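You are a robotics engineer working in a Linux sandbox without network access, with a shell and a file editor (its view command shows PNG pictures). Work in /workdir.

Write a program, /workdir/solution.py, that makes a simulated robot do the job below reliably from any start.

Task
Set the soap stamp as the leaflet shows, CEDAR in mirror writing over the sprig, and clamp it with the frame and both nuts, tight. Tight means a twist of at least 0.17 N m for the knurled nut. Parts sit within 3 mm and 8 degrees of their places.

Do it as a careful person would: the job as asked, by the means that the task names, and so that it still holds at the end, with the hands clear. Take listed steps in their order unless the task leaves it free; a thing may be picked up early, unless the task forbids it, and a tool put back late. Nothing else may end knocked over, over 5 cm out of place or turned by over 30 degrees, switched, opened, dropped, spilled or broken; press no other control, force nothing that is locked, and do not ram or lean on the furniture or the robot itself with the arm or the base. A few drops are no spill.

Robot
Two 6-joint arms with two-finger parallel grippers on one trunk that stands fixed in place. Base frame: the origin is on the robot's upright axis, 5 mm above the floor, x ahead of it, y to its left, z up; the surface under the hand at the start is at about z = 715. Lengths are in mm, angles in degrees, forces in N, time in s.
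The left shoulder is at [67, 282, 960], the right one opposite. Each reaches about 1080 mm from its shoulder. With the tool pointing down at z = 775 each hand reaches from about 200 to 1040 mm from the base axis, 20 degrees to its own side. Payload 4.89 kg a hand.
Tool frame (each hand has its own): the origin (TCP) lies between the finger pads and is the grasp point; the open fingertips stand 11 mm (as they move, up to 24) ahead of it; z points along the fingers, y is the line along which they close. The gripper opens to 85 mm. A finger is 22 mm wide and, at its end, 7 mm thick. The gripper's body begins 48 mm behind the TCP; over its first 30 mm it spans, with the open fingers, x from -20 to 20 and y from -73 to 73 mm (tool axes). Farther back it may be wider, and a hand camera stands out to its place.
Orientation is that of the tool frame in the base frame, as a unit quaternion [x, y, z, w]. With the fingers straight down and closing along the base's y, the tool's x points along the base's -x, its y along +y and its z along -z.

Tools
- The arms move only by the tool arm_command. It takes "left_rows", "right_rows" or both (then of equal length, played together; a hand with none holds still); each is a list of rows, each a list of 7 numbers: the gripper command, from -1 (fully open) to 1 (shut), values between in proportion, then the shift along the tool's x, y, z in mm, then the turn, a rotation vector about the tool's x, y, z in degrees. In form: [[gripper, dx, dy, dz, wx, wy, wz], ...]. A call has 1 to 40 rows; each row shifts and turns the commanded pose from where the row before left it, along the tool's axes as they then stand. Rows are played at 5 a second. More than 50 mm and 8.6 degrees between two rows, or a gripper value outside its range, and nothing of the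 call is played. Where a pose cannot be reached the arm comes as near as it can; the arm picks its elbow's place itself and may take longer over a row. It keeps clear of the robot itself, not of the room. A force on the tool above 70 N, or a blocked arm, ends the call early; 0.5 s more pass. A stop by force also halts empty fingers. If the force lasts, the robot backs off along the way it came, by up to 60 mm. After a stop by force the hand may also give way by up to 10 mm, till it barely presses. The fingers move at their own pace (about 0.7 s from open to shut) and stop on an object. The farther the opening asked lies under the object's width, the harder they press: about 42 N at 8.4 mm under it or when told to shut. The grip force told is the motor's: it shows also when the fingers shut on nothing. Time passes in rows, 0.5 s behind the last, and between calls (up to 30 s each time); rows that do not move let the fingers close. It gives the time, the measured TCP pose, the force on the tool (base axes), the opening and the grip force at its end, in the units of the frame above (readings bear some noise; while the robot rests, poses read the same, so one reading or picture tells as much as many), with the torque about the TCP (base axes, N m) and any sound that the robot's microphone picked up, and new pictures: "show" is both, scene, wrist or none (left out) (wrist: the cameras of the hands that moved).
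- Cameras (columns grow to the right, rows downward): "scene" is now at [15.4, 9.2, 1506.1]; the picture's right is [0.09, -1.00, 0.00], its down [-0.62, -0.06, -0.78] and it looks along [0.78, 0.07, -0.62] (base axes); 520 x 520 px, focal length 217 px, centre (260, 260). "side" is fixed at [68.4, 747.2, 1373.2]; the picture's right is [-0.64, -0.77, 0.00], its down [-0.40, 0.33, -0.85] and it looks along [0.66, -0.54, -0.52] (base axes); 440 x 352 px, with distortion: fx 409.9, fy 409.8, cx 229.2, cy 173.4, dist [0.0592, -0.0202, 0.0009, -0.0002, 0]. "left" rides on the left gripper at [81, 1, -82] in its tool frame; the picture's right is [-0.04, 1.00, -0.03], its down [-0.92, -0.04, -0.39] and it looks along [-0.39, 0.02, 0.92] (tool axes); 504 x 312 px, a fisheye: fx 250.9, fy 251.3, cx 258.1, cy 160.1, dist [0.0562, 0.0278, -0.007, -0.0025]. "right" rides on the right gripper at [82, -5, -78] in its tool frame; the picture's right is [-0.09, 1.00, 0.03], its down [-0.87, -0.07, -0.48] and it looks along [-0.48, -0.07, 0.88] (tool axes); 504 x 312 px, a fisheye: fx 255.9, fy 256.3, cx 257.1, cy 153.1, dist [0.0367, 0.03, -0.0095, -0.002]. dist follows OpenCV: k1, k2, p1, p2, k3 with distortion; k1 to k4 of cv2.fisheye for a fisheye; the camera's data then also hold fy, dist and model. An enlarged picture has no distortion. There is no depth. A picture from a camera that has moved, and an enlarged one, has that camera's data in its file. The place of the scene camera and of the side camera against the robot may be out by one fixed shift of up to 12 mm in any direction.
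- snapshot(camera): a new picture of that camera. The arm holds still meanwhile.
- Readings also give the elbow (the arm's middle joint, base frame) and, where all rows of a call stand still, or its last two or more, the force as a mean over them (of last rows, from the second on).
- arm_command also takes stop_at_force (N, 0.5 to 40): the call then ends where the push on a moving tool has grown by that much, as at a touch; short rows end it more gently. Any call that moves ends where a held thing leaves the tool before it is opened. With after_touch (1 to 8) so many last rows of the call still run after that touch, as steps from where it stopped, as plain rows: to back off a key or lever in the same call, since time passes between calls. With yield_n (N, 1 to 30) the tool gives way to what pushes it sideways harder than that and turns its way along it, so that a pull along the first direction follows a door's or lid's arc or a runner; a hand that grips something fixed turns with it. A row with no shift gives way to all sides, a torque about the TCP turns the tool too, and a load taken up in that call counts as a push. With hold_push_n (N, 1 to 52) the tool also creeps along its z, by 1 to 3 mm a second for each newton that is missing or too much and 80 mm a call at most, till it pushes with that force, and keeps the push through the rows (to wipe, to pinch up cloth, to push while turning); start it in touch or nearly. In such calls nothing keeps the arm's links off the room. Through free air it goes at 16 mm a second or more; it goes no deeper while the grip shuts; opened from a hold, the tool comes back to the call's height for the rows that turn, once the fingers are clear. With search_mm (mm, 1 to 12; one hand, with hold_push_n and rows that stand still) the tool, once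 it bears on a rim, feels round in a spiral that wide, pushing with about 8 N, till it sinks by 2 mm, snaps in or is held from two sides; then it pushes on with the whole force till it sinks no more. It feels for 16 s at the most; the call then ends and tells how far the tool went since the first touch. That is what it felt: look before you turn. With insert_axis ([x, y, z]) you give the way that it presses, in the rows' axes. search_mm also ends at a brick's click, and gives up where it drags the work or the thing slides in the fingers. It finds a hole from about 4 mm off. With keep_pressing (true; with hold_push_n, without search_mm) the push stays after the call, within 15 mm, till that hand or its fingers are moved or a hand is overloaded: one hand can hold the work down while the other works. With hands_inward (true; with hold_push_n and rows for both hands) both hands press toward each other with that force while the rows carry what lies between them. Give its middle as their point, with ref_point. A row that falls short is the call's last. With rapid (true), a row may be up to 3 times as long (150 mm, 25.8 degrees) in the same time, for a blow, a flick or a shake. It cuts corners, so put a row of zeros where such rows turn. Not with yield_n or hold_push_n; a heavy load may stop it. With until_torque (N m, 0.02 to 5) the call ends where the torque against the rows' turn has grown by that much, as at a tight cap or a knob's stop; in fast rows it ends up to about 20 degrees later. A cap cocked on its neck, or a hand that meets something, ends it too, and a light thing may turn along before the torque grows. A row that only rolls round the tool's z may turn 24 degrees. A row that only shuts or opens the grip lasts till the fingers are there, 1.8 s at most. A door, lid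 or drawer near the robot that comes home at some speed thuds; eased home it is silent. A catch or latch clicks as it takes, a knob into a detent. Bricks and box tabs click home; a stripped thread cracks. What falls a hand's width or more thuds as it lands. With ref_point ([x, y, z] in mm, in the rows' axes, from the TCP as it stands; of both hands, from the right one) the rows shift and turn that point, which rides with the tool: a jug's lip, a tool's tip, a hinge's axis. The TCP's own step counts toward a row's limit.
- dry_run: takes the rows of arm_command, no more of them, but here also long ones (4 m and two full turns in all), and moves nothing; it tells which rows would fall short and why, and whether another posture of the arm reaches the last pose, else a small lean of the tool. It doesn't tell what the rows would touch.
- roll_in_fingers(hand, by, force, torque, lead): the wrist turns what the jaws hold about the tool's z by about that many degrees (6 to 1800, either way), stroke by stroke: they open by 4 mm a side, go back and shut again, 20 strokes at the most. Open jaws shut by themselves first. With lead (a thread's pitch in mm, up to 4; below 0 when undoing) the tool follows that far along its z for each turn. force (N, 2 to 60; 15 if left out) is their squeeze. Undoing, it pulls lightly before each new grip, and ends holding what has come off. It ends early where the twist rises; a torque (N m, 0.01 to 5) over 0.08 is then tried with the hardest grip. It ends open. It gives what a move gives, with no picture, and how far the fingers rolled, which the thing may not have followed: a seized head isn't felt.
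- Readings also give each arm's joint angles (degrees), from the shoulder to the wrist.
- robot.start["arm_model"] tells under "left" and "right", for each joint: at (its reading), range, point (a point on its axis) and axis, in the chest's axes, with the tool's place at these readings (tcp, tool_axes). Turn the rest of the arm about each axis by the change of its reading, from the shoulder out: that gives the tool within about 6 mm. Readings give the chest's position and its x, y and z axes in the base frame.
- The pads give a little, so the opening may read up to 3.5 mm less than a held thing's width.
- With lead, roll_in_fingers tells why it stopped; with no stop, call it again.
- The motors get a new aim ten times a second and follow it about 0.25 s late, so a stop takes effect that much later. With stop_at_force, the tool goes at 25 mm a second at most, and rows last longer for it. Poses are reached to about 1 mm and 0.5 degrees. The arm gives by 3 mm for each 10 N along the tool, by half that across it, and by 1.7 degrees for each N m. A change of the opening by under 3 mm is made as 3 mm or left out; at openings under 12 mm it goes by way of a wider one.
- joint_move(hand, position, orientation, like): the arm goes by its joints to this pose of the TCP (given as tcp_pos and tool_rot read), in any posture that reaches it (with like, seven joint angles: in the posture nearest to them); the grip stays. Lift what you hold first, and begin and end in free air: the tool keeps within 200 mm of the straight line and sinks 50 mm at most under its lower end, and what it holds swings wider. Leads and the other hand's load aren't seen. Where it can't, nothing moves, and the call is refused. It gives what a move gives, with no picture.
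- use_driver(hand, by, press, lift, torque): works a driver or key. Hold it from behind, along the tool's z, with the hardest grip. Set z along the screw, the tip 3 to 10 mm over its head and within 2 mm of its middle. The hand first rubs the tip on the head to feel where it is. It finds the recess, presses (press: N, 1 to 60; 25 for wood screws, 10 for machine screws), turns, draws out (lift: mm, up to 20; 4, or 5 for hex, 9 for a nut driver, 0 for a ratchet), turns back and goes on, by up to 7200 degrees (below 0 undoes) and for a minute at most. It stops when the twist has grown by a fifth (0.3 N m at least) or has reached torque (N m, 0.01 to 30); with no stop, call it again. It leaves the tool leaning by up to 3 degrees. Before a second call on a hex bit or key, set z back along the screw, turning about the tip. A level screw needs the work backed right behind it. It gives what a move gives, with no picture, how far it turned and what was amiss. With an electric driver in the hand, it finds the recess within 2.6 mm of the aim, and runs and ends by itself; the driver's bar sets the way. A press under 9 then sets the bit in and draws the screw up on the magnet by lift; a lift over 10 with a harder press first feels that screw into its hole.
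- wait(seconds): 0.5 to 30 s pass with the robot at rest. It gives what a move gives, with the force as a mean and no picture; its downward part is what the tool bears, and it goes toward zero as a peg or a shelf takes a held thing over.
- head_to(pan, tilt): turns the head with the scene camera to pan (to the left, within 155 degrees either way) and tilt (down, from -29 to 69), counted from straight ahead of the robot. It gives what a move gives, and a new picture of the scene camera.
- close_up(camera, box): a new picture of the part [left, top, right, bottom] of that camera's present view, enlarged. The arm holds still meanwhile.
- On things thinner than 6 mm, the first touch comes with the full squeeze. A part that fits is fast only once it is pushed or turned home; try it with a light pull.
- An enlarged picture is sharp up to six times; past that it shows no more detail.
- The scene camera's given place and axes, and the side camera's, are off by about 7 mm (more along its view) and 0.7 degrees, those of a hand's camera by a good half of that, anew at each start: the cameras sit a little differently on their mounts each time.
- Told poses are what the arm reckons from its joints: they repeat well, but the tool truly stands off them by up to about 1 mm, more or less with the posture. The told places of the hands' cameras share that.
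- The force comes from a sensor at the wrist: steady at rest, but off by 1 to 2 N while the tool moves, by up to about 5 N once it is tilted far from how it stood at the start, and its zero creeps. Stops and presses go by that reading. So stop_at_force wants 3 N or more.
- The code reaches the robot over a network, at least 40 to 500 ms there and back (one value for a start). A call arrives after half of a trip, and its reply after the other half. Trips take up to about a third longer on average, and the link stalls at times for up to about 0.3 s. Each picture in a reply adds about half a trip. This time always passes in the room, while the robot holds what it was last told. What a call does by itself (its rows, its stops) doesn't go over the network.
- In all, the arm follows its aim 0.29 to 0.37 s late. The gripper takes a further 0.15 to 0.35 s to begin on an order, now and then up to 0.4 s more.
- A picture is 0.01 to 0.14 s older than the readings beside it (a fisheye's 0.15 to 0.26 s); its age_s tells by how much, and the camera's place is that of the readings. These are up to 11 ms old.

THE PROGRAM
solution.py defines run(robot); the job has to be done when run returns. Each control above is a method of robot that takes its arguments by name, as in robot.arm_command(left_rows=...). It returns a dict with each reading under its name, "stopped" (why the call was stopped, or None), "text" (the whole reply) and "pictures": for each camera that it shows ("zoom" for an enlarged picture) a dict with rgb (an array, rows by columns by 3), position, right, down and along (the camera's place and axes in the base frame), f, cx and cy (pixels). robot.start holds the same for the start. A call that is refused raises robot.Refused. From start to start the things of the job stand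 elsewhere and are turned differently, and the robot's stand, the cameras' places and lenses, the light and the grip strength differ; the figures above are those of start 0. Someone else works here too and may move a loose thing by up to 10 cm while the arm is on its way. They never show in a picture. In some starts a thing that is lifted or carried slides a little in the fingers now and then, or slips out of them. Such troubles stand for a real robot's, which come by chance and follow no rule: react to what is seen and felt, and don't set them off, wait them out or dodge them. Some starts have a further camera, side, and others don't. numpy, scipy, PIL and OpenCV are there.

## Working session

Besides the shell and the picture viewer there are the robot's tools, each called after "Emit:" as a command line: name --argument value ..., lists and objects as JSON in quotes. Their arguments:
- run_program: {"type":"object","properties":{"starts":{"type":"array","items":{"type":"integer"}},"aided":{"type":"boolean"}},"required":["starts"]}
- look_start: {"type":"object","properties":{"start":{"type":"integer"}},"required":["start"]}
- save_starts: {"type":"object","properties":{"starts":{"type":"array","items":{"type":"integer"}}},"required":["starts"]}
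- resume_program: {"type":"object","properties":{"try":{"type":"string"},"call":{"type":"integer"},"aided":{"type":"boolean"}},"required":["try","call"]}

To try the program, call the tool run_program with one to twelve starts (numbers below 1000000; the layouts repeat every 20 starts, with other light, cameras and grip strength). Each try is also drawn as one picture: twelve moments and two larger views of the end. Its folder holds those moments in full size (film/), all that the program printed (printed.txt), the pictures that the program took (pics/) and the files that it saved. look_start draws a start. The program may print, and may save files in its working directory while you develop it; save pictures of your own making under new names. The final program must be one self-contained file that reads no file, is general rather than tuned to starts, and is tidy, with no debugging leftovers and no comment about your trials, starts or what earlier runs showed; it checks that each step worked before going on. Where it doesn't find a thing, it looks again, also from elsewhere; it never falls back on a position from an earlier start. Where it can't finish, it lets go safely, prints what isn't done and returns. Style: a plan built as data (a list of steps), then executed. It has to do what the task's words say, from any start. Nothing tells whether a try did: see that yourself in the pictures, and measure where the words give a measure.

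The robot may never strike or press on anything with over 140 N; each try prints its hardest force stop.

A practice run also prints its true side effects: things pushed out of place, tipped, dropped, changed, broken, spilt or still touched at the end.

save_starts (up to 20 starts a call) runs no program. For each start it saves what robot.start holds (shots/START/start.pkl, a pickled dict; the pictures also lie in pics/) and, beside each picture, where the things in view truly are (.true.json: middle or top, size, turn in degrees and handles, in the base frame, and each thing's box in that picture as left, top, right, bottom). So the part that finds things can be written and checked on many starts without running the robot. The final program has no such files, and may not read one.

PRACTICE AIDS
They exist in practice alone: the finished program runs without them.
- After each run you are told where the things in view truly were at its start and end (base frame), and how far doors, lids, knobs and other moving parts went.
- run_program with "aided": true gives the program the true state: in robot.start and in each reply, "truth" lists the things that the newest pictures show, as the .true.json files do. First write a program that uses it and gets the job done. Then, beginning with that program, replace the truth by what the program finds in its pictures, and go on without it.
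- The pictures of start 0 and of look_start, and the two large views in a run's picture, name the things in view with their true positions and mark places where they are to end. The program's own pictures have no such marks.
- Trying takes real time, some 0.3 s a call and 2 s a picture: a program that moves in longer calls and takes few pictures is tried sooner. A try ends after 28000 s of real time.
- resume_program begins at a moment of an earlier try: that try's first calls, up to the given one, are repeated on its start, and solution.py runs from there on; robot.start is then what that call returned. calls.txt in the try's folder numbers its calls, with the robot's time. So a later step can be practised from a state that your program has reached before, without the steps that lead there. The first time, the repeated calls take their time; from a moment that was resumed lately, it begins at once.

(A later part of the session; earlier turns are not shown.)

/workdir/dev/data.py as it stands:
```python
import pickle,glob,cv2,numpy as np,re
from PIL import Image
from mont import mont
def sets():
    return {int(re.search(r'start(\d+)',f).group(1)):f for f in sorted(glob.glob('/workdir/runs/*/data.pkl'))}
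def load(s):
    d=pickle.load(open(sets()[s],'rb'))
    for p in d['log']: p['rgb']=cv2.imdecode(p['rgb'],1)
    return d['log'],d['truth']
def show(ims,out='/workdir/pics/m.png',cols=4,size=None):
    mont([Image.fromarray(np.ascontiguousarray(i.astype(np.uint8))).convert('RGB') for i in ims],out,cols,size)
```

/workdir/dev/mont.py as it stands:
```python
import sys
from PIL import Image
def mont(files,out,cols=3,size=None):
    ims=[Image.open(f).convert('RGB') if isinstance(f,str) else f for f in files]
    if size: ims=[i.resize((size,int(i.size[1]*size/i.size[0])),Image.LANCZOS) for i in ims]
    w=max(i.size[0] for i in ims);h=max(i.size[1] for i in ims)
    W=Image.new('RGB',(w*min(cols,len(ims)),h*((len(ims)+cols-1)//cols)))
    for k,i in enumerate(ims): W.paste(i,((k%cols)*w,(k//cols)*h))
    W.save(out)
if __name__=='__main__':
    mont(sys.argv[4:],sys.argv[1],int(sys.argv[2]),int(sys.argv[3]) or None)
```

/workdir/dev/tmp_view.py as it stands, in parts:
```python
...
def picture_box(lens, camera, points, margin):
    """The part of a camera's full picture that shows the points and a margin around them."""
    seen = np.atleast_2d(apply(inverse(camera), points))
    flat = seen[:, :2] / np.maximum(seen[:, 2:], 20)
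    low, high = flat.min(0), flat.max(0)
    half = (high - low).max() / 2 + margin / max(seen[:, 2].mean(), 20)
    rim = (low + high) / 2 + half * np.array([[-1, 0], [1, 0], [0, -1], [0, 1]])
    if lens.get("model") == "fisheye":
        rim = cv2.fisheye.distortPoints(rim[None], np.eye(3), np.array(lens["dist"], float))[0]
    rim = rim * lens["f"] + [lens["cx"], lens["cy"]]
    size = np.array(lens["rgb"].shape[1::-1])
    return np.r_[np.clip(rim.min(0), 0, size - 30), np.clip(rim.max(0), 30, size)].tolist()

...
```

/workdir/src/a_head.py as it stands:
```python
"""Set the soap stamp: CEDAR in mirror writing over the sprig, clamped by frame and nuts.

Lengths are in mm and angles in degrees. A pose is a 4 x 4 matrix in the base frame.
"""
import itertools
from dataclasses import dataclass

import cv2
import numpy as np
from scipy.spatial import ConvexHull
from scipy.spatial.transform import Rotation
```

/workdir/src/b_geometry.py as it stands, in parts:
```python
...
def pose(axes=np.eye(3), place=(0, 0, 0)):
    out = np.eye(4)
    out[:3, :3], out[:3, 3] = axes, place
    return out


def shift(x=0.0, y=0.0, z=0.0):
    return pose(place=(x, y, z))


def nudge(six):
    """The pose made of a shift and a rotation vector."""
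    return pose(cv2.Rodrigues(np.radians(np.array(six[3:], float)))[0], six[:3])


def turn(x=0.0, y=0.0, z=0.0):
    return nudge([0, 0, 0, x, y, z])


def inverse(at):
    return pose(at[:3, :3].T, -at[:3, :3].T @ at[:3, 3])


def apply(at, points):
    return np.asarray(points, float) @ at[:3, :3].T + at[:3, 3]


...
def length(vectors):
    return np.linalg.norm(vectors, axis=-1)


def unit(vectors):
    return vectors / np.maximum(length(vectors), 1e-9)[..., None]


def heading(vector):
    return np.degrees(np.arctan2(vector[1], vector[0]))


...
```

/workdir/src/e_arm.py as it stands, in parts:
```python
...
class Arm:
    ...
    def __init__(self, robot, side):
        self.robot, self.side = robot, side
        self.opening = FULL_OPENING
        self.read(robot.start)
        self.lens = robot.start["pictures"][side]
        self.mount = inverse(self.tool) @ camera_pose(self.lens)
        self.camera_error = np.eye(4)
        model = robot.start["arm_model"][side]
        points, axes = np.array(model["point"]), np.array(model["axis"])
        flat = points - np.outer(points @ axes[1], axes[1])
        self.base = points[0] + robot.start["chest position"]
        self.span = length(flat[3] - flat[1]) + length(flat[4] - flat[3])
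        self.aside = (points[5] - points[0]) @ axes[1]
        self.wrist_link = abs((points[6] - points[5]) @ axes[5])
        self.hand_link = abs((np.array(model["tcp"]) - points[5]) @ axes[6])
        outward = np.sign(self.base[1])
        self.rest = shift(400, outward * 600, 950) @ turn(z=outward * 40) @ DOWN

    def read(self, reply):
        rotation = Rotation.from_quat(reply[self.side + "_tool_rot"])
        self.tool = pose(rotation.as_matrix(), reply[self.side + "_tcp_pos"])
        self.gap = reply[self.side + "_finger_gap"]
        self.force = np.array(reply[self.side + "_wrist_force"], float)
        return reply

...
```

View /workdir/pics/m.png

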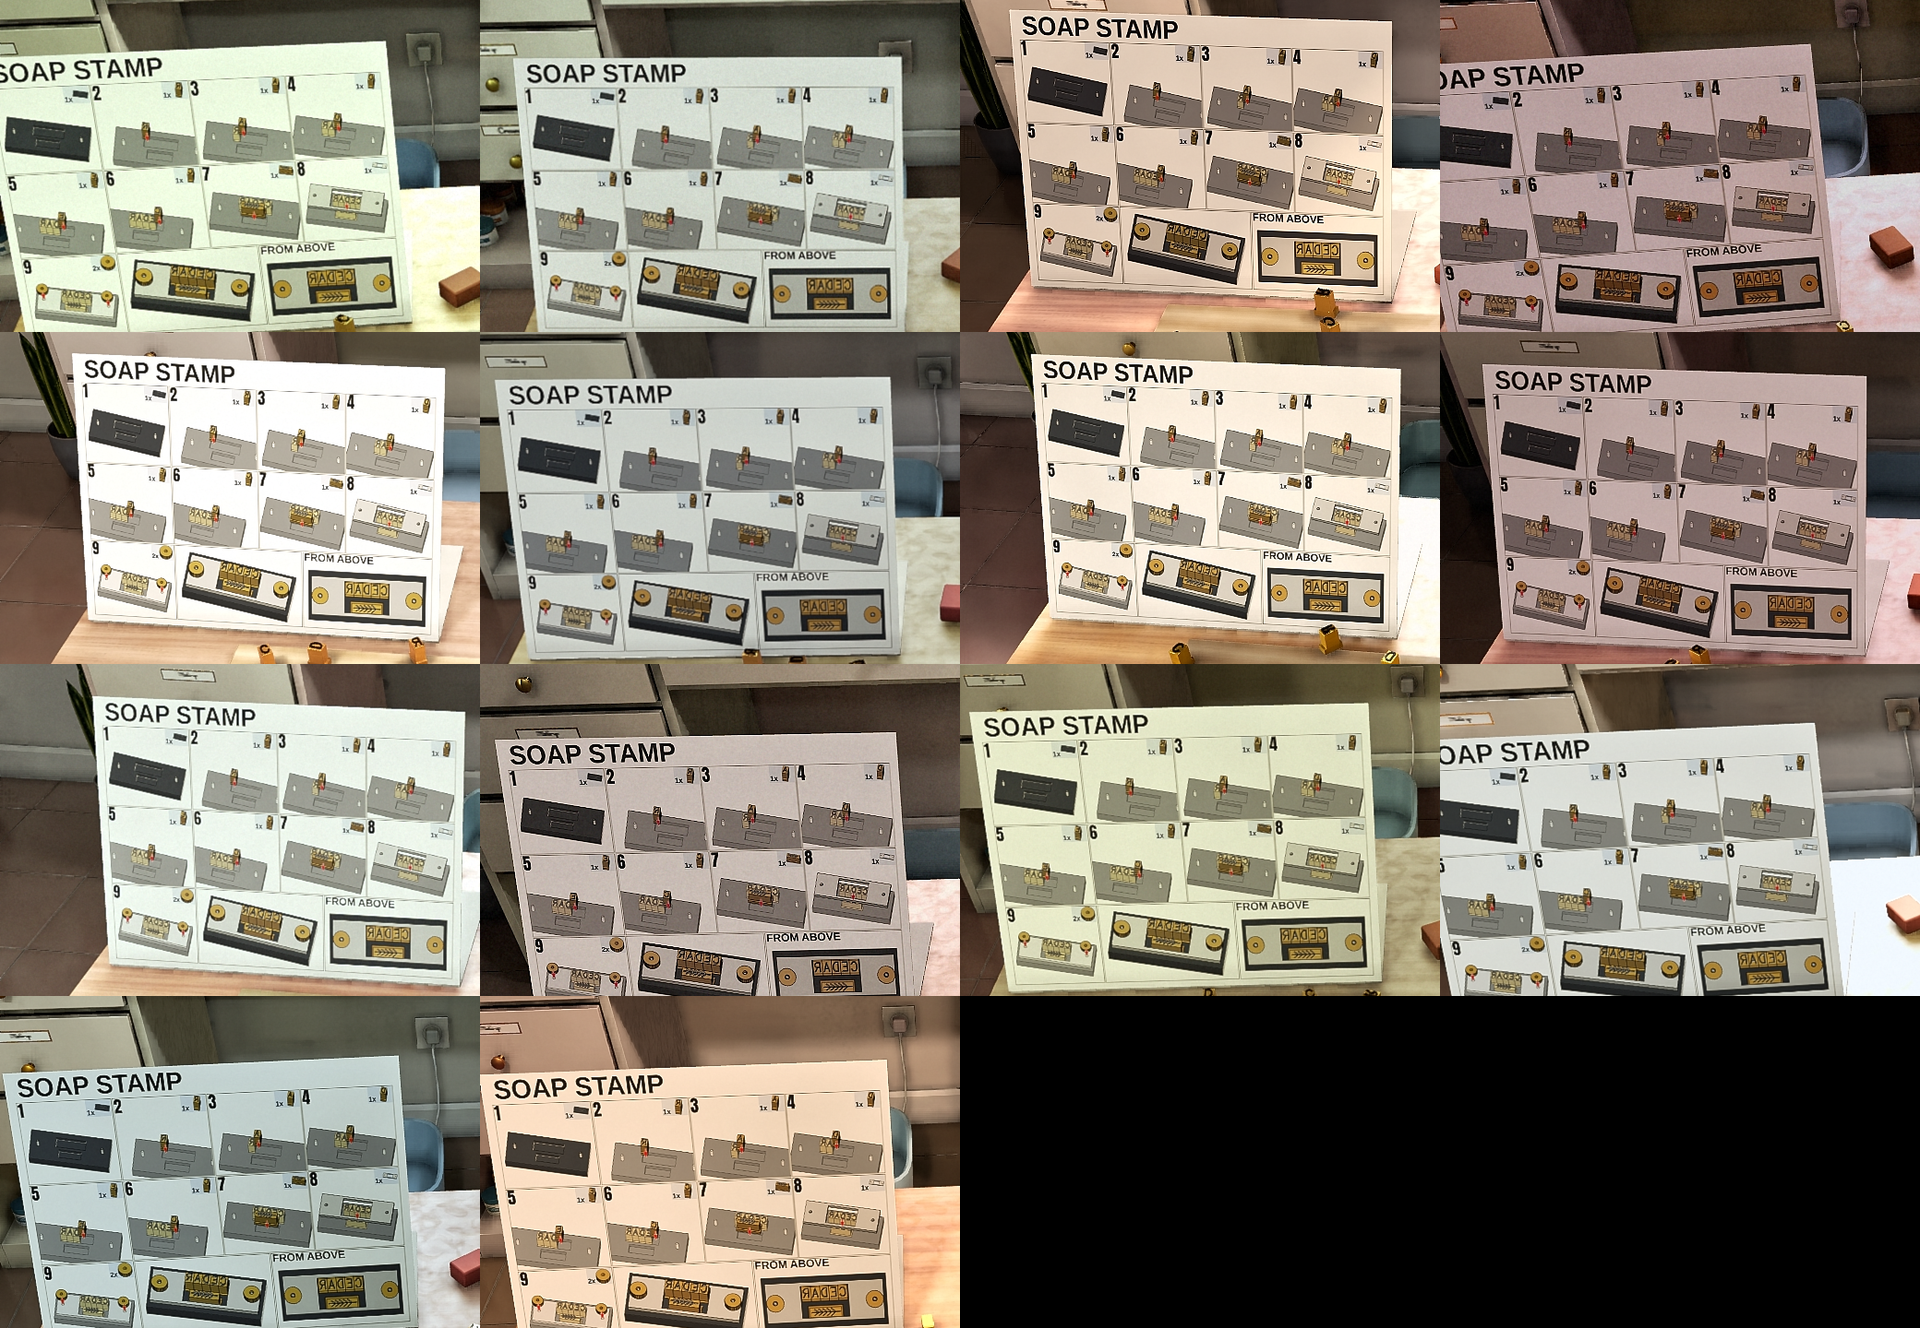

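```bash
cd /workdir && cat > /tmp/v.py <<'EOF'
import sys; sys.path.insert(0,'/workdir/dev')
from data import *
def brass(rgb):
    f=cv2.GaussianBlur(rgb.astype(np.float32),(0,0),1.2); r,g,b=f.transpose(2,0,1)
    return (np.minimum(r,g)-b)/(np.minimum(r,g)+6)
o=[]
for s in sorted(sets()):
    L,T=load(s)
    P=[p for p in L if p['tag'] in('letter block','sprig block','knurled nut')]
    sc=[np.percentile(brass(p['rgb']),80) for p in P]
    sc2=[np.percentile(brass(p['rgb'])[210:300,210:300],60) for p in P]
    print(s,np.round([min(sc),max(sc),min(sc2),max(sc2)],2))
    for p in(P[np.argmax(sc)],P[np.argmin(sc2)]):
        o+=[p['rgb'],cv2.applyColorMap((np.clip(brass(p['rgb']),0,1)*255).astype(np.uint8),cv2.COLORMAP_TURBO)[...,::-1]]
show(o,cols=8,size=210)
EOF
python3 /tmp/v.py
```

```text
1 [0.26 0.44 0.33 0.71]
2 [0.18 0.4  0.32 0.67]
3 [0.18 0.31 0.34 0.71]
4 [0.14 0.31 0.14 0.74]
5 [0.14 0.29 0.08 0.63]
6 [0.2  0.36 0.28 0.59]
9 [0.26 0.36 0.39 0.92]
10 [0.15 0.26 0.46 0.84]
12 [0.18 0.32 0.28 0.52]
13 [0.14 0.28 0.47 0.78]
15 [0.25 0.35 0.45 0.66]
16 [0.24 0.39 0.26 0.67]
18 [0.17 0.29 0.36 0.66]
19 [0.26 0.39 0.27 0.91]
```

View /workdir/pics/m.png

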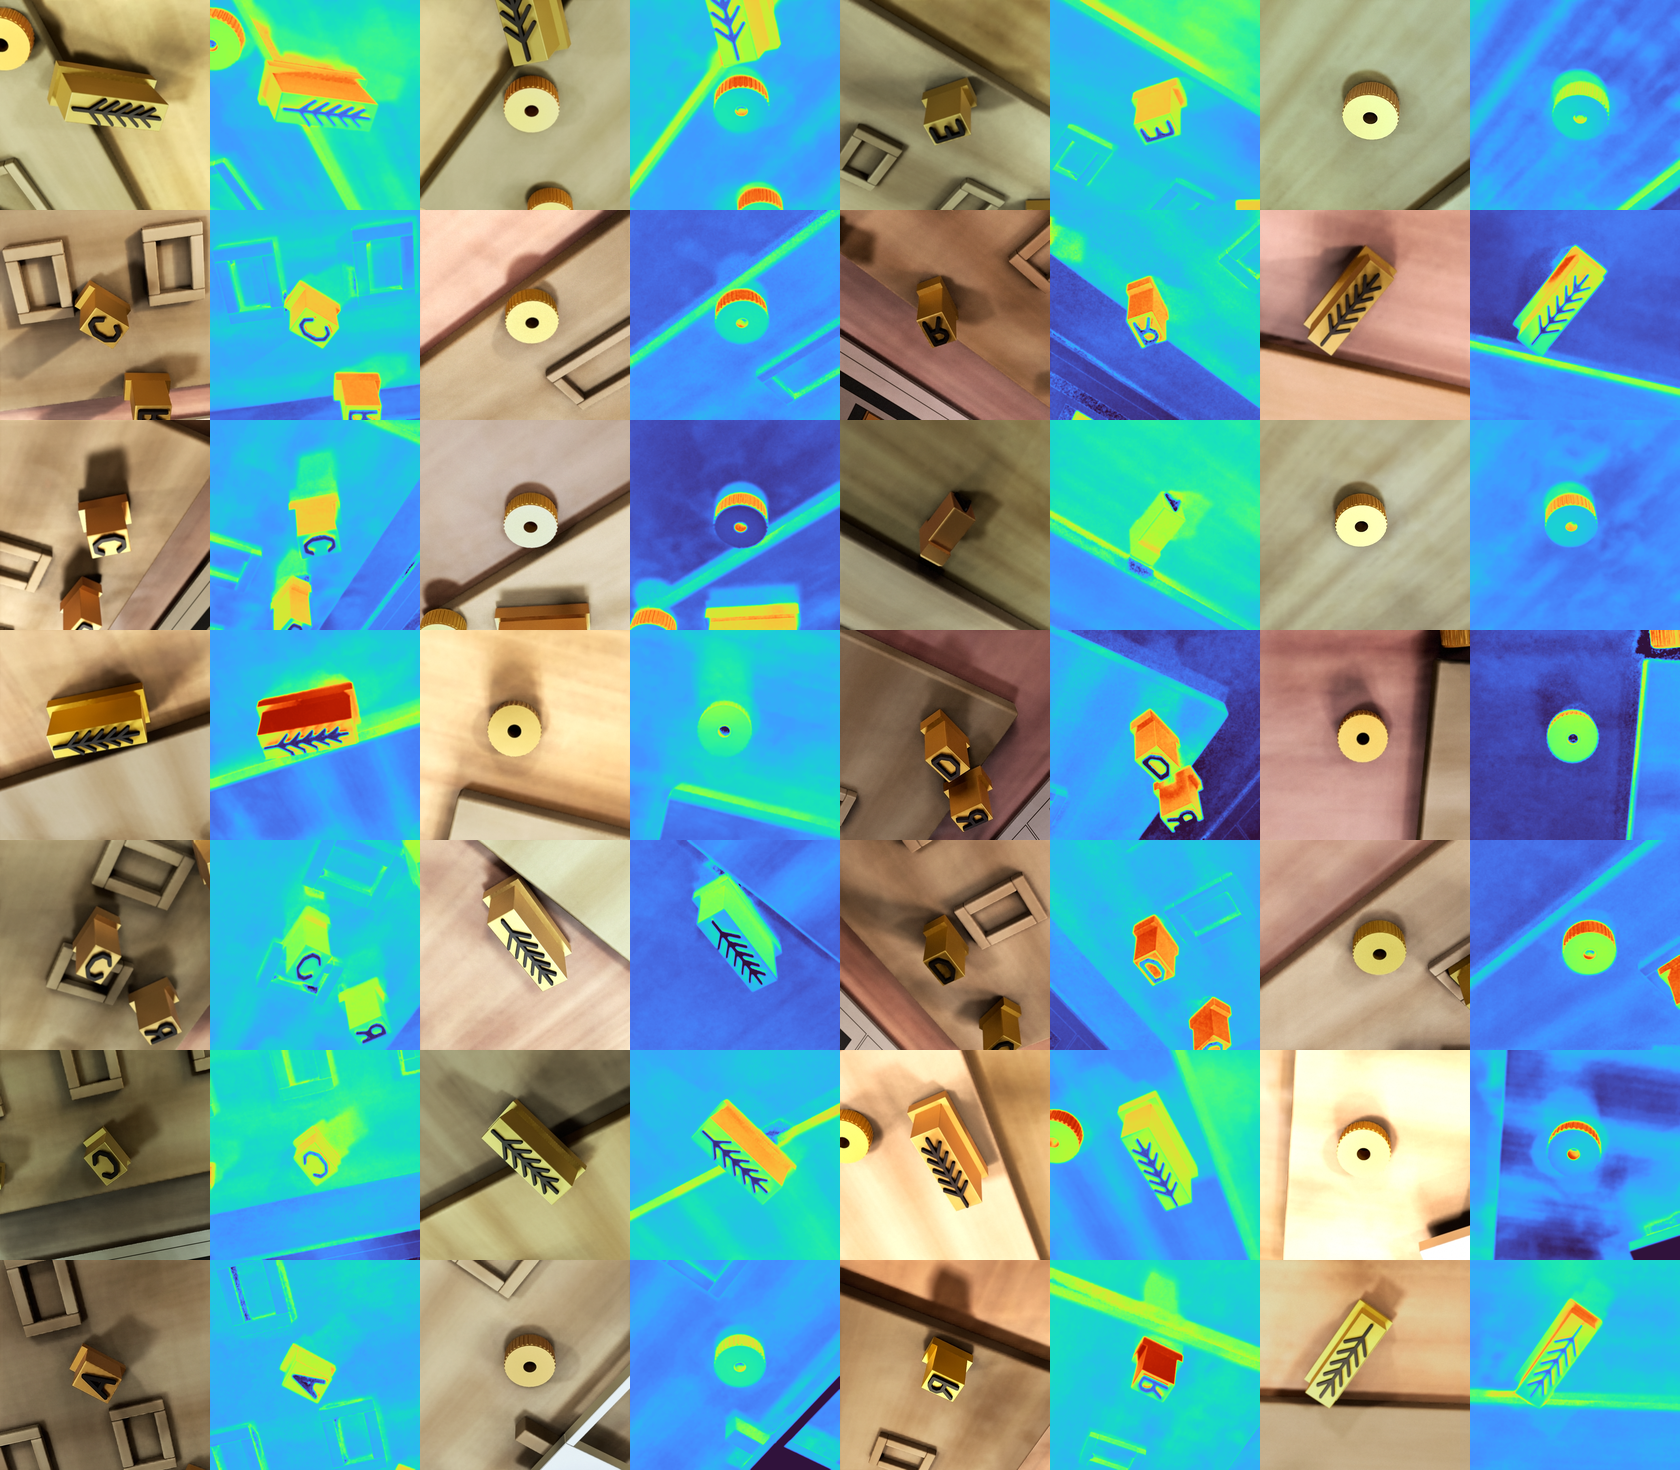

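```bash
cd /workdir && cat > src/c_shapes.py <<'EOF'

# ---------------------------------------------------------------- shapes

@dataclass
class Boxes:
    """A solid made of boxes: their poses and their half sizes."""
    poses: np.ndarray
    halves: np.ndarray

    def __add__(self, other):
        return Boxes(np.concatenate([self.poses, other.poses]), np.vstack([self.halves, other.halves]))

    def moved(self, at):
        return Boxes(at @ self.poses, self.halves)

    def local(self, points):
        return (points - self.poses[:, None, :3, 3]) @ self.poses[:, :3, :3]

    def distance(self, points):
        """Distance of each point from the solid, below zero inside it."""
        over = np.abs(self.local(points)) - self.halves[:, None]
        return (length(np.maximum(over, 0)) + np.minimum(over.max(2), 0)).min(0, initial=1e3)

    def hides(self, points, eye):
        start, half = self.local(points), self.halves[:, None] - 0.05
        ray = self.local(eye[None]) - start + 1e-9
        one, other = (-half - start) / ray, (half - start) / ray
        enter, leave = np.minimum(one, other).max(2), np.maximum(one, other).min(2)
        return ((leave > np.maximum(enter, 0)) & (enter < 1)).any(0)


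NOTHING = Boxes(np.zeros((0, 4, 4)), np.zeros((0, 3)))


def limits(*extents):
    """Low and high corner from extents, each a half size or a (from, to) pair."""
    return np.array([(-e, e) if np.isscalar(e) else sorted(e) for e in extents], float).T


def box(x, y, z):
    low, high = limits(x, y, z)
    return Boxes(shift(*(low + high) / 2)[None], (high - low)[None] / 2)


def line(start, end, spacing):
    """Edge samples (place, direction) along a straight line."""
    start, end = np.array(start, float), np.array(end, float)
    count = max(int(length(end - start) / spacing), 1)
    places = start + np.outer((np.arange(count) + 0.5) / count, end - start)
    return np.c_[places, np.tile(unit(end - start), (count, 1))]


def circle(centre, radius, count):
    angle = np.linspace(0, 2 * np.pi, count, endpoint=False)
    cos, sin, zero = np.cos(angle), np.sin(angle), np.zeros(count)
    return np.c_[centre + radius * np.c_[cos, sin, zero], -sin, cos, zero]


def cage(x, y, z, spacing):
    """Edge samples of a box, or of a rectangle where one extent is nil."""
    corners = sorted(set(itertools.product(*limits(x, y, z).T)))
    return np.vstack([line(a, b, spacing) for a, b in itertools.combinations(corners, 2)
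                      if np.count_nonzero(np.subtract(a, b)) == 1])


@dataclass(eq=False)
class Shape:
    """A rigid thing: its solid and samples of the edges that a camera may see."""
    kind: str
    solid: Boxes
    edges: np.ndarray

    @property
    def points(self):
        return self.edges[:, :3]

    def scaled(self, scale):
        poses = self.solid.poses.copy()
        poses[:, :3, 3] *= scale
        return Shape(self.kind, Boxes(poses, self.solid.halves * scale),
                     self.edges * [scale, scale, scale, 1, 1, 1])

    def visible(self, at, view, cover=NOTHING):
        blockers = self.solid + cover.moved(inverse(at))
        return self.edges[~blockers.hides(self.points, apply(inverse(at), view.eye))]


def block_shape(kind, foot, body):
    relief = box(body[0] - 2, body[1] - 2, (FACE, RELIEF))
    shank = cage(*body, (-8, FACE), 2)
    sole = cage(*foot, (-16, -8), 2)
    flush = (np.abs(sole[:, :2]) <= body).all(1) & (sole[:, 2] == -8)
    return Shape(kind, box(*body, (-9, FACE)) + box(*foot, (-16, -8)) + relief,
                 np.vstack([shank[shank[:, 2] > -8], sole[~flush]]))


def nut_shape():
    solid = sum((box(12.1, 3.25, 5.5).moved(turn(z=angle)) for angle in range(0, 180, 30)), NOTHING)
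    return Shape("nut", solid, np.vstack([circle((0, 0, z), radius, count) for z in (-5.3, 5.3)
                                          for radius, count in ((12.65, 48), (3.25, 16))]))


def frame_shape():
    solid = sum((box((side * 34.5, side * 85), 29, 4) + box(85, (side * 23.7, side * 29), 4)
                 for side in (-1, 1)), NOTHING)
    holes = [circle((side * STUD, 0, 3.9), 3.5, 10) for side in (-1, 1)]
    return Shape("frame", solid, np.vstack([cage(85, 29, 3.96, 5), cage(34.5, 23.7, 3.96, 5), *holes]))


def holder_shape():
    """The holder's origin is the middle of its top; x runs along the row of letters."""
    top = (0, 0)
    edges = [cage(90, 37.8, top, 5), cage(33.7, (1, 26), top, 4), cage(25.7, (-26, -5), top, 4)]
    for side in (-1, 1):
        edges += [line((side * 36, y, 0), (side * 88, y, 0), 8) for y in (-26, -5, 1, 26)]
        edges += [line((side * 90, y, 0), (side * 90, y, -10), 4) for y in (-37.8, 37.8)]
        edges += [line((-65, side * 37.8, BOARD), (65, side * 37.8, BOARD), 8),
                  line((side * 90, -18, BOARD), (side * 90, 18, BOARD), 8),
                  circle((side * STUD, 0, STUD_TOP), 2, 6)]
    return Shape("holder", box(90, 37.8, (BOARD, 0)), np.vstack(edges))

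EOF
cat > src/a2_const.py <<'EOF'
FULL_OPENING = 85.0
ROUGH_TABLE = 715.0

# Nominal sizes of the stamp; all of them are multiplied by one measured scale.
FACE, RELIEF = 13.7, 16.0       # a block's face and its raised sign, over the block's middle
STUD, STUD_TOP = 72.0, 17.5     # the studs, from the middle of the holder's top
BOARD, TABLE = -20.3, -32.3     # the tops of board and table, from the holder's top

EOF
cat > src/d_vision.py <<'EOF'

# ---------------------------------------------------------------- pictures

DIRECTIONS = 12


def camera_pose(picture):
    axes = np.column_stack([picture["right"], picture["down"], picture["along"]])
    return pose(Rotation.from_matrix(axes).as_matrix(), picture["position"])


def picture_box(lens, camera, points, margin):
    """The part of a camera's full picture that shows the points and a margin around them."""
    seen = np.atleast_2d(apply(inverse(camera), points))
    flat = seen[:, :2] / np.maximum(seen[:, 2:], 20)
    low, high = flat.min(0), flat.max(0)
    half = (high - low).max() / 2 + margin / max(seen[:, 2].mean(), 20)
    rim = (low + high) / 2 + half * np.array([[-1, 0], [1, 0], [0, -1], [0, 1]])
    if lens.get("model") == "fisheye":
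        rim = cv2.fisheye.distortPoints(rim[None], np.eye(3), np.array(lens["dist"], float))[0]
    rim = rim * lens["f"] + [lens["cx"], lens["cy"]]
    size = np.array(lens["rgb"].shape[1::-1])
    return np.r_[np.clip(rim.min(0), 0, size - 30), np.clip(rim.max(0), 30, size)].tolist()


def blur(image, sigma):
    return cv2.GaussianBlur(image, (0, 0), sigma)


def sample(image, pixels, how=cv2.INTER_LINEAR):
    pixels = pixels.astype(np.float32)
    return cv2.remap(image, pixels[..., 0], pixels[..., 1], how, borderMode=cv2.BORDER_CONSTANT)


def slopes(image):
    return [cv2.Scharr(image, -1, *order, scale=1 / 32) for order in ((1, 0), (0, 1))]


def evidence(strength):
    """Maps an edge's strength, in units of the grain, to a vote between 0 and 1."""
    return 1 - np.exp(-np.maximum(strength - 0.7, 0) / 3)


class View:
    """An enlarged, undistorted picture with the pose of its camera."""

    def __init__(self, picture, camera_error):
        self.told = camera_pose(picture)
        self.camera = self.told @ camera_error
        self.focal, self.centre = picture["f"], np.array([picture["cx"], picture["cy"]])
        self.rgb = blur(picture["rgb"].astype(np.float32), 0.7)
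        self.size = np.array(self.rgb.shape[1::-1])
        red, green, blue = np.moveaxis(self.rgb, 2, 0)
        grey = (red + green + blue) / 3
        light = blur(grey, 4)[..., None] + 40
        opponents = np.dstack([grey, red - green, green - blue])
        fine = [slope / light for slope in slopes(opponents)]
        grain = np.median(np.hypot(*fine), axis=(0, 1)) + np.float32([0.004, 0.002, 0.002])
        self.slopes = [slope / grain for slope in fine]
        self.shading = length(np.hypot(*slopes(blur(opponents, 3.5))) / light / grain)

    @property
    def eye(self):
        return self.camera[:3, 3]

    def pixels(self, seen):
        return seen[..., :2] / np.maximum(seen[..., 2:], 1) * self.focal + self.centre

    def project(self, points):
        return self.pixels(apply(inverse(self.camera), points))

    def shows(self, pixels, border=4):
        return ((pixels > border) & (pixels < self.size - 1 - border)).all(-1)

    def ground(self, pixel, height):
        """Where the ray through a pixel comes down to the given height."""
        ray = self.camera[:3, :3] @ np.r_[(pixel - self.centre) / self.focal, 1]
        return self.eye + ray * (height - self.eye[2]) / min(ray[2], -1e-3)

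    def magnification(self, point):
        return self.focal / max(apply(inverse(self.camera), point)[2], 20)

    def trace(self, edges, in_camera):
        """Pixels and unit normals of edge samples."""
        pixels = self.pixels(apply(in_camera, edges[:, :3]))
        ahead = self.pixels(apply(in_camera, edges[:, :3] + 0.1 * edges[:, 3:]))
        return pixels, unit(ahead - pixels)[:, ::-1] * [1, -1]

    def nearest_edges(self, pixels, normals, reach):
        """For each sample, the offset along its normal to the likeliest edge, and that edge's vote."""
        offsets = np.arange(-2.5 * reach - 1, 2.5 * reach + 1.1, max(0.25, reach / 20))
        spots = pixels[:, None] + offsets[None, :, None] * normals[:, None]
        along = normals[:, None, ::-1] * [1, -1]
        across, down = (sum(sample(slope, spots + step * along, cv2.INTER_CUBIC) for step in (-2, 0, 2)) / 3
                        for slope in self.slopes)
        strength = crispness(across, down, normals[:, None, None, 0], normals[:, None, None, 1],
                             sample(self.shading, spots))
        peak = (strength >= np.roll(strength, 1, 1)) & (strength > np.roll(strength, -1, 1))
        merit = peak * np.maximum(strength, 0) ** 0.6 * np.exp(-0.5 * (offsets / reach) ** 2)
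        best = merit.argmax(1)
        return offsets[best], evidence((strength * peak)[np.arange(len(best)), best])

    def edge_maps(self, cell):
        """Votes for an edge of each direction nearby, on a grid of cells so many pixels wide."""
        maps = []
        spread = cv2.getStructuringElement(cv2.MORPH_ELLIPSE, (2 * int(cell * 0.7) + 1,) * 2)
        for angle in np.arange(DIRECTIONS, dtype=np.float32) * np.pi / DIRECTIONS:
            votes = blur(evidence(crispness(*self.slopes, np.cos(angle), np.sin(angle), self.shading)), 1)
            votes = cv2.resize(cv2.dilate(votes, spread), None, fx=1 / cell, fy=1 / cell,
                               interpolation=cv2.INTER_AREA)
            maps.append(blur(votes, 0.7) - 0.8 * blur(votes, 4))
        return np.array(maps, np.float32)

    def brass(self):
        """How strongly yellow each pixel is, whatever the light."""
        red, green, blue = np.moveaxis(self.rgb, 2, 0)
        return (np.minimum(red, green) - blue) / (np.minimum(red, green) + 12)


def crispness(across, down, cos, sin, shading):
    """Strength of a sharp edge with the given normal; soft shadows and wood grain count for little."""
    return length(across * cos + down * sin) - 0.8 * length(across * sin - down * cos) - 0.8 * shading


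# ---------------------------------------------------------------- finding and fitting shapes

def search(shape, views, attitudes, places, grain, keep):
    """Try the shape in all attitudes at all places, which lie close together.

    Gives the best (score, pose) pairs, one for each attitude at most.
    """
    middle = places.mean(0)
    prepared = []
    for view in views:
        cell = max(grain * view.magnification(middle), 1.0)
        spots = (view.project(places) + 0.5) / cell - 0.5
        corner = np.floor(spots.min(0))
        columns, rows = np.round(spots - corner).astype(int).T
        size = (rows.max() + 1, columns.max() + 1)
        padded = np.pad(view.edge_maps(cell), ((0, 0), (size[0],) * 2, (size[1],) * 2))
        windows = np.lib.stride_tricks.sliding_window_view(padded, size, axis=(1, 2))
        prepared.append((view, cell, corner + size[::-1], windows, rows * size[1] + columns))
    found = []
    for attitude in attitudes:
        at, total = shift(*middle) @ attitude, 0
        for view, cell, corner, windows, spots in prepared:
            pixels, normals = view.trace(shape.visible(at, view), inverse(view.camera) @ at)
            columns, rows = np.round((pixels - view.project(middle)) / cell + corner).astype(int).T
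            direction = np.round(heading(normals.T) / 180 * DIRECTIONS).astype(int) % DIRECTIONS
            votes = windows[direction, np.clip(rows, 0, windows.shape[1] - 1),
                            np.clip(columns, 0, windows.shape[2] - 1)]
            total = total + votes.mean(0).ravel()[spots] / len(views)
        found.append((total.max(), shift(*places[total.argmax()]) @ attitude))
    return sorted(found, key=lambda item: -item[0])[:keep]


def grid(middle, reach, step):
    axes = [np.arange(-(r // step), r // step + 1) * step for r in reach]
    return np.stack(np.meshgrid(*axes), -1).reshape(-1, 3) + middle


def adjust(views, edges_in, in_camera, spreads, reaches):
    """Pull edge samples onto the pictures' edges by varying some parameters around zero.

    edges_in(values, view) gives the visible samples and in_camera(values, view) their transform.
    Gives the values and, for each view, the share of the samples that lie on an edge.
    """
    spreads = np.array(spreads, float)
    values = np.zeros(len(spreads))
    probes = np.diag(np.minimum(spreads, 1) * 0.01)
    for reach in reaches:
        system, wanted, shares = [np.diag(1 / spreads)], [-values / spreads], []
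        for view in views:
            edges, transform = edges_in(values, view), in_camera(values, view)
            edges = edges[view.shows(view.trace(edges, transform)[0])]
            if len(edges) < 12:
                shares.append(0.0)
                continue
            pixels, normals = view.trace(edges, transform)
            width = max(reach * view.focal / apply(transform, edges[:, :3])[:, 2].mean(), 1.0)
            offsets, votes = view.nearest_edges(pixels, normals, width)
            shares.append(np.mean(votes * np.exp(-0.25 * (offsets / width) ** 2)))
            moved = [view.pixels(apply(in_camera(values + probe, view), edges[:, :3])) for probe in probes]
            jacobian = ((np.array(moved) - pixels) * normals).sum(2).T / probes.diagonal()
            weights = np.sqrt(votes / (1 + (1.5 * offsets / width) ** 2)) / width
            system.append(jacobian * weights[:, None])
            wanted.append(offsets * weights)
        values = values + np.linalg.lstsq(np.vstack(system), np.concatenate(wanted), rcond=None)[0]
    return values, np.array(shares)


def narrowing(first, last=0.35):
    return [*np.geomspace(first, last, int(np.log(first / last) * 4) + 2), last, last]


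def fit(shape, at, views, reach, spreads=(10, 10, 10, 20, 20, 20), cover=NOTHING, axes=np.eye(4)):
    """Refine a pose; spreads tell how far it may be off along and about the given axes.

    Gives the pose and the share of its edges that the pictures confirm.
    """
    pivot = pose(axes[:3, :3], at[:3, 3])
    rest = inverse(pivot) @ at
    values, shares = adjust(views, lambda v, view: shape.visible(pivot @ nudge(v) @ rest, view, cover),
                            lambda v, view: inverse(view.camera) @ pivot @ nudge(v) @ rest,
                            spreads, narrowing(reach))
    return pivot @ nudge(values) @ rest, shares.mean()

EOF
cat > dev/lib.py <<'EOF'
import glob,sys,types,os
os.environ.setdefault('OMP_NUM_THREADS','1'); os.environ.setdefault('OPENBLAS_NUM_THREADS','1')
_src=''.join(open(f).read() for f in ['/workdir/src/a_head.py','/workdir/src/a2_const.py']+[f for f in sorted(glob.glob('/workdir/src/*.py')) if '/a' not in f[10:]]).rstrip()+'\n'
open('/workdir/dev/core.py','w').write(_src)
from core import *
from data import *
import time
cv2.setNumThreads(1)
def draw(view,items,z=1,cover=NOTHING):
    im=cv2.resize(view.rgb.astype(np.uint8),None,fx=z,fy=z)
    for (shape,at),col in zip(items,[(255,0,0),(0,255,0),(0,128,255),(255,0,255)]*5):
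        for u in view.project(apply(at,shape.visible(at,view,cover)[:,:3])):
            if np.abs(u).max()<2000: cv2.circle(im,tuple(np.round(((u+.5)*z-.5)*16).astype(int)),18,col,-1,cv2.LINE_AA,4)
    return im
np.set_printoptions(suppress=True,precision=2,linewidth=160)
EOF
cat > /tmp/v.py <<'EOF'
import sys; sys.path.insert(0,'/workdir/dev')
from lib import *
H=holder_shape().scaled(0.96); o=[]
for s in sorted(sets()):
    L,T=load(s); t=time.time()
    v=View([p for p in L if p['tag']=='survey'][1],np.eye(4))
    F=[]
    for x in range(600,1001,100):
        for y in range(-200,201,100):
            F+=search(H,[v],[turn(z=a) for a in range(-130,-49,3)],grid([x,y,746],(52,52,0),2),2.5,1)
    F.sort(key=lambda f:-f[0])
    tr=[(t['centre'],t['yaw']) for t in T if t['name']=='type holder']
    print(s,[(round(float(f[0]),2),f[1][:2,3],round(heading(f[1][:3,0]))) for f in F[:3]],tr,round(time.time()-t,1))
EOF
python3 /tmp/v.py
```

```text
1 [(0.25, array([912.,  50.]), -82), (0.25, array([912.,  50.]), -85), (0.12, array([ 962., -198.]), -52)] [([881.0, 46.0, 752.0], -83.0)] 4.5
2 [(0.24, array([ 852., -110.]), -88), (0.23, array([ 850., -114.]), -88), (0.16, array([1028.,  132.]), -97)] [([857.0, -104.0, 743.0], -88.0)] 4.5
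3 [(0.25, array([888.,  22.]), -94), (0.16, array([892.,  54.]), -94), (0.15, array([ 932., -234.]), -52)] [([859.0, 23.0, 743.0], -93.0)] 4.3
4 [(0.24, array([730.,  40.]), -82), (0.2, array([726.,  48.]), -82), (0.16, array([ 920., -252.]), -85)] [([714.0, 30.0, 744.0], -83.0)] 4.8
5 [(0.28, array([766., -44.]), -94), (0.19, array([762., -48.]), -94), (0.16, array([904., 208.]), -94)] [([752.0, -35.0, 743.0], -96.0)] 4.5
6 [(0.24, array([838., -18.]), -88), (0.16, array([1018.,  230.]), -100), (0.13, array([838., -48.]), -91)] [([849.0, -25.0, 748.0], -89.0)] 4.7
9 [(0.3, array([734.,  -8.]), -97), (0.18, array([944., 240.]), -88), (0.16, array([950., 218.]), -88)] [([723.0, -11.0, 740.0], -97.0)] 4.6
10 [(0.31, array([794.,  -4.]), -94), (0.19, array([932., 252.]), -94), (0.16, array([790., -54.]), -94)] [([807.0, -2.0, 742.0], -93.0)] 4.5
12 [(0.3, array([780.,  18.]), -97), (0.17, array([932., 252.]), -94), (0.15, array([784.,  48.]), -97)] [([789.0, 34.0, 752.0], -97.0)] 4.2
13 [(0.23, array([892.,  96.]), -88), (0.16, array([1052., -214.]), -85), (0.14, array([892., 156.]), -88)] [([903.0, 99.0, 741.0], -87.0)] 4.4
15 [(0.32, array([784., -44.]), -88), (0.22, array([786., -50.]), -88), (0.17, array([892., 204.]), -88)] [([767.0, -41.0, 743.0], -88.0)] 4.5
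16 [(0.26, array([846., 116.]), -85), (0.17, array([848., 116.]), -85), (0.16, array([1028., -190.]), -85)] [([838.0, 111.0, 744.0], -84.0)] 4.5
18 [(0.33, array([766., -44.]), -85), (0.24, array([766., -48.]), -85), (0.18, array([936., 226.]), -85)] [([779.0, -42.0, 740.0], -87.0)] 4.6
19 [(0.3, array([706., -62.]), -85), (0.17, array([806., 206.]), -85), (0.17, array([874., 194.]), -94)] [([718.0, -50.0, 747.0], -85.0)] 4.5
```

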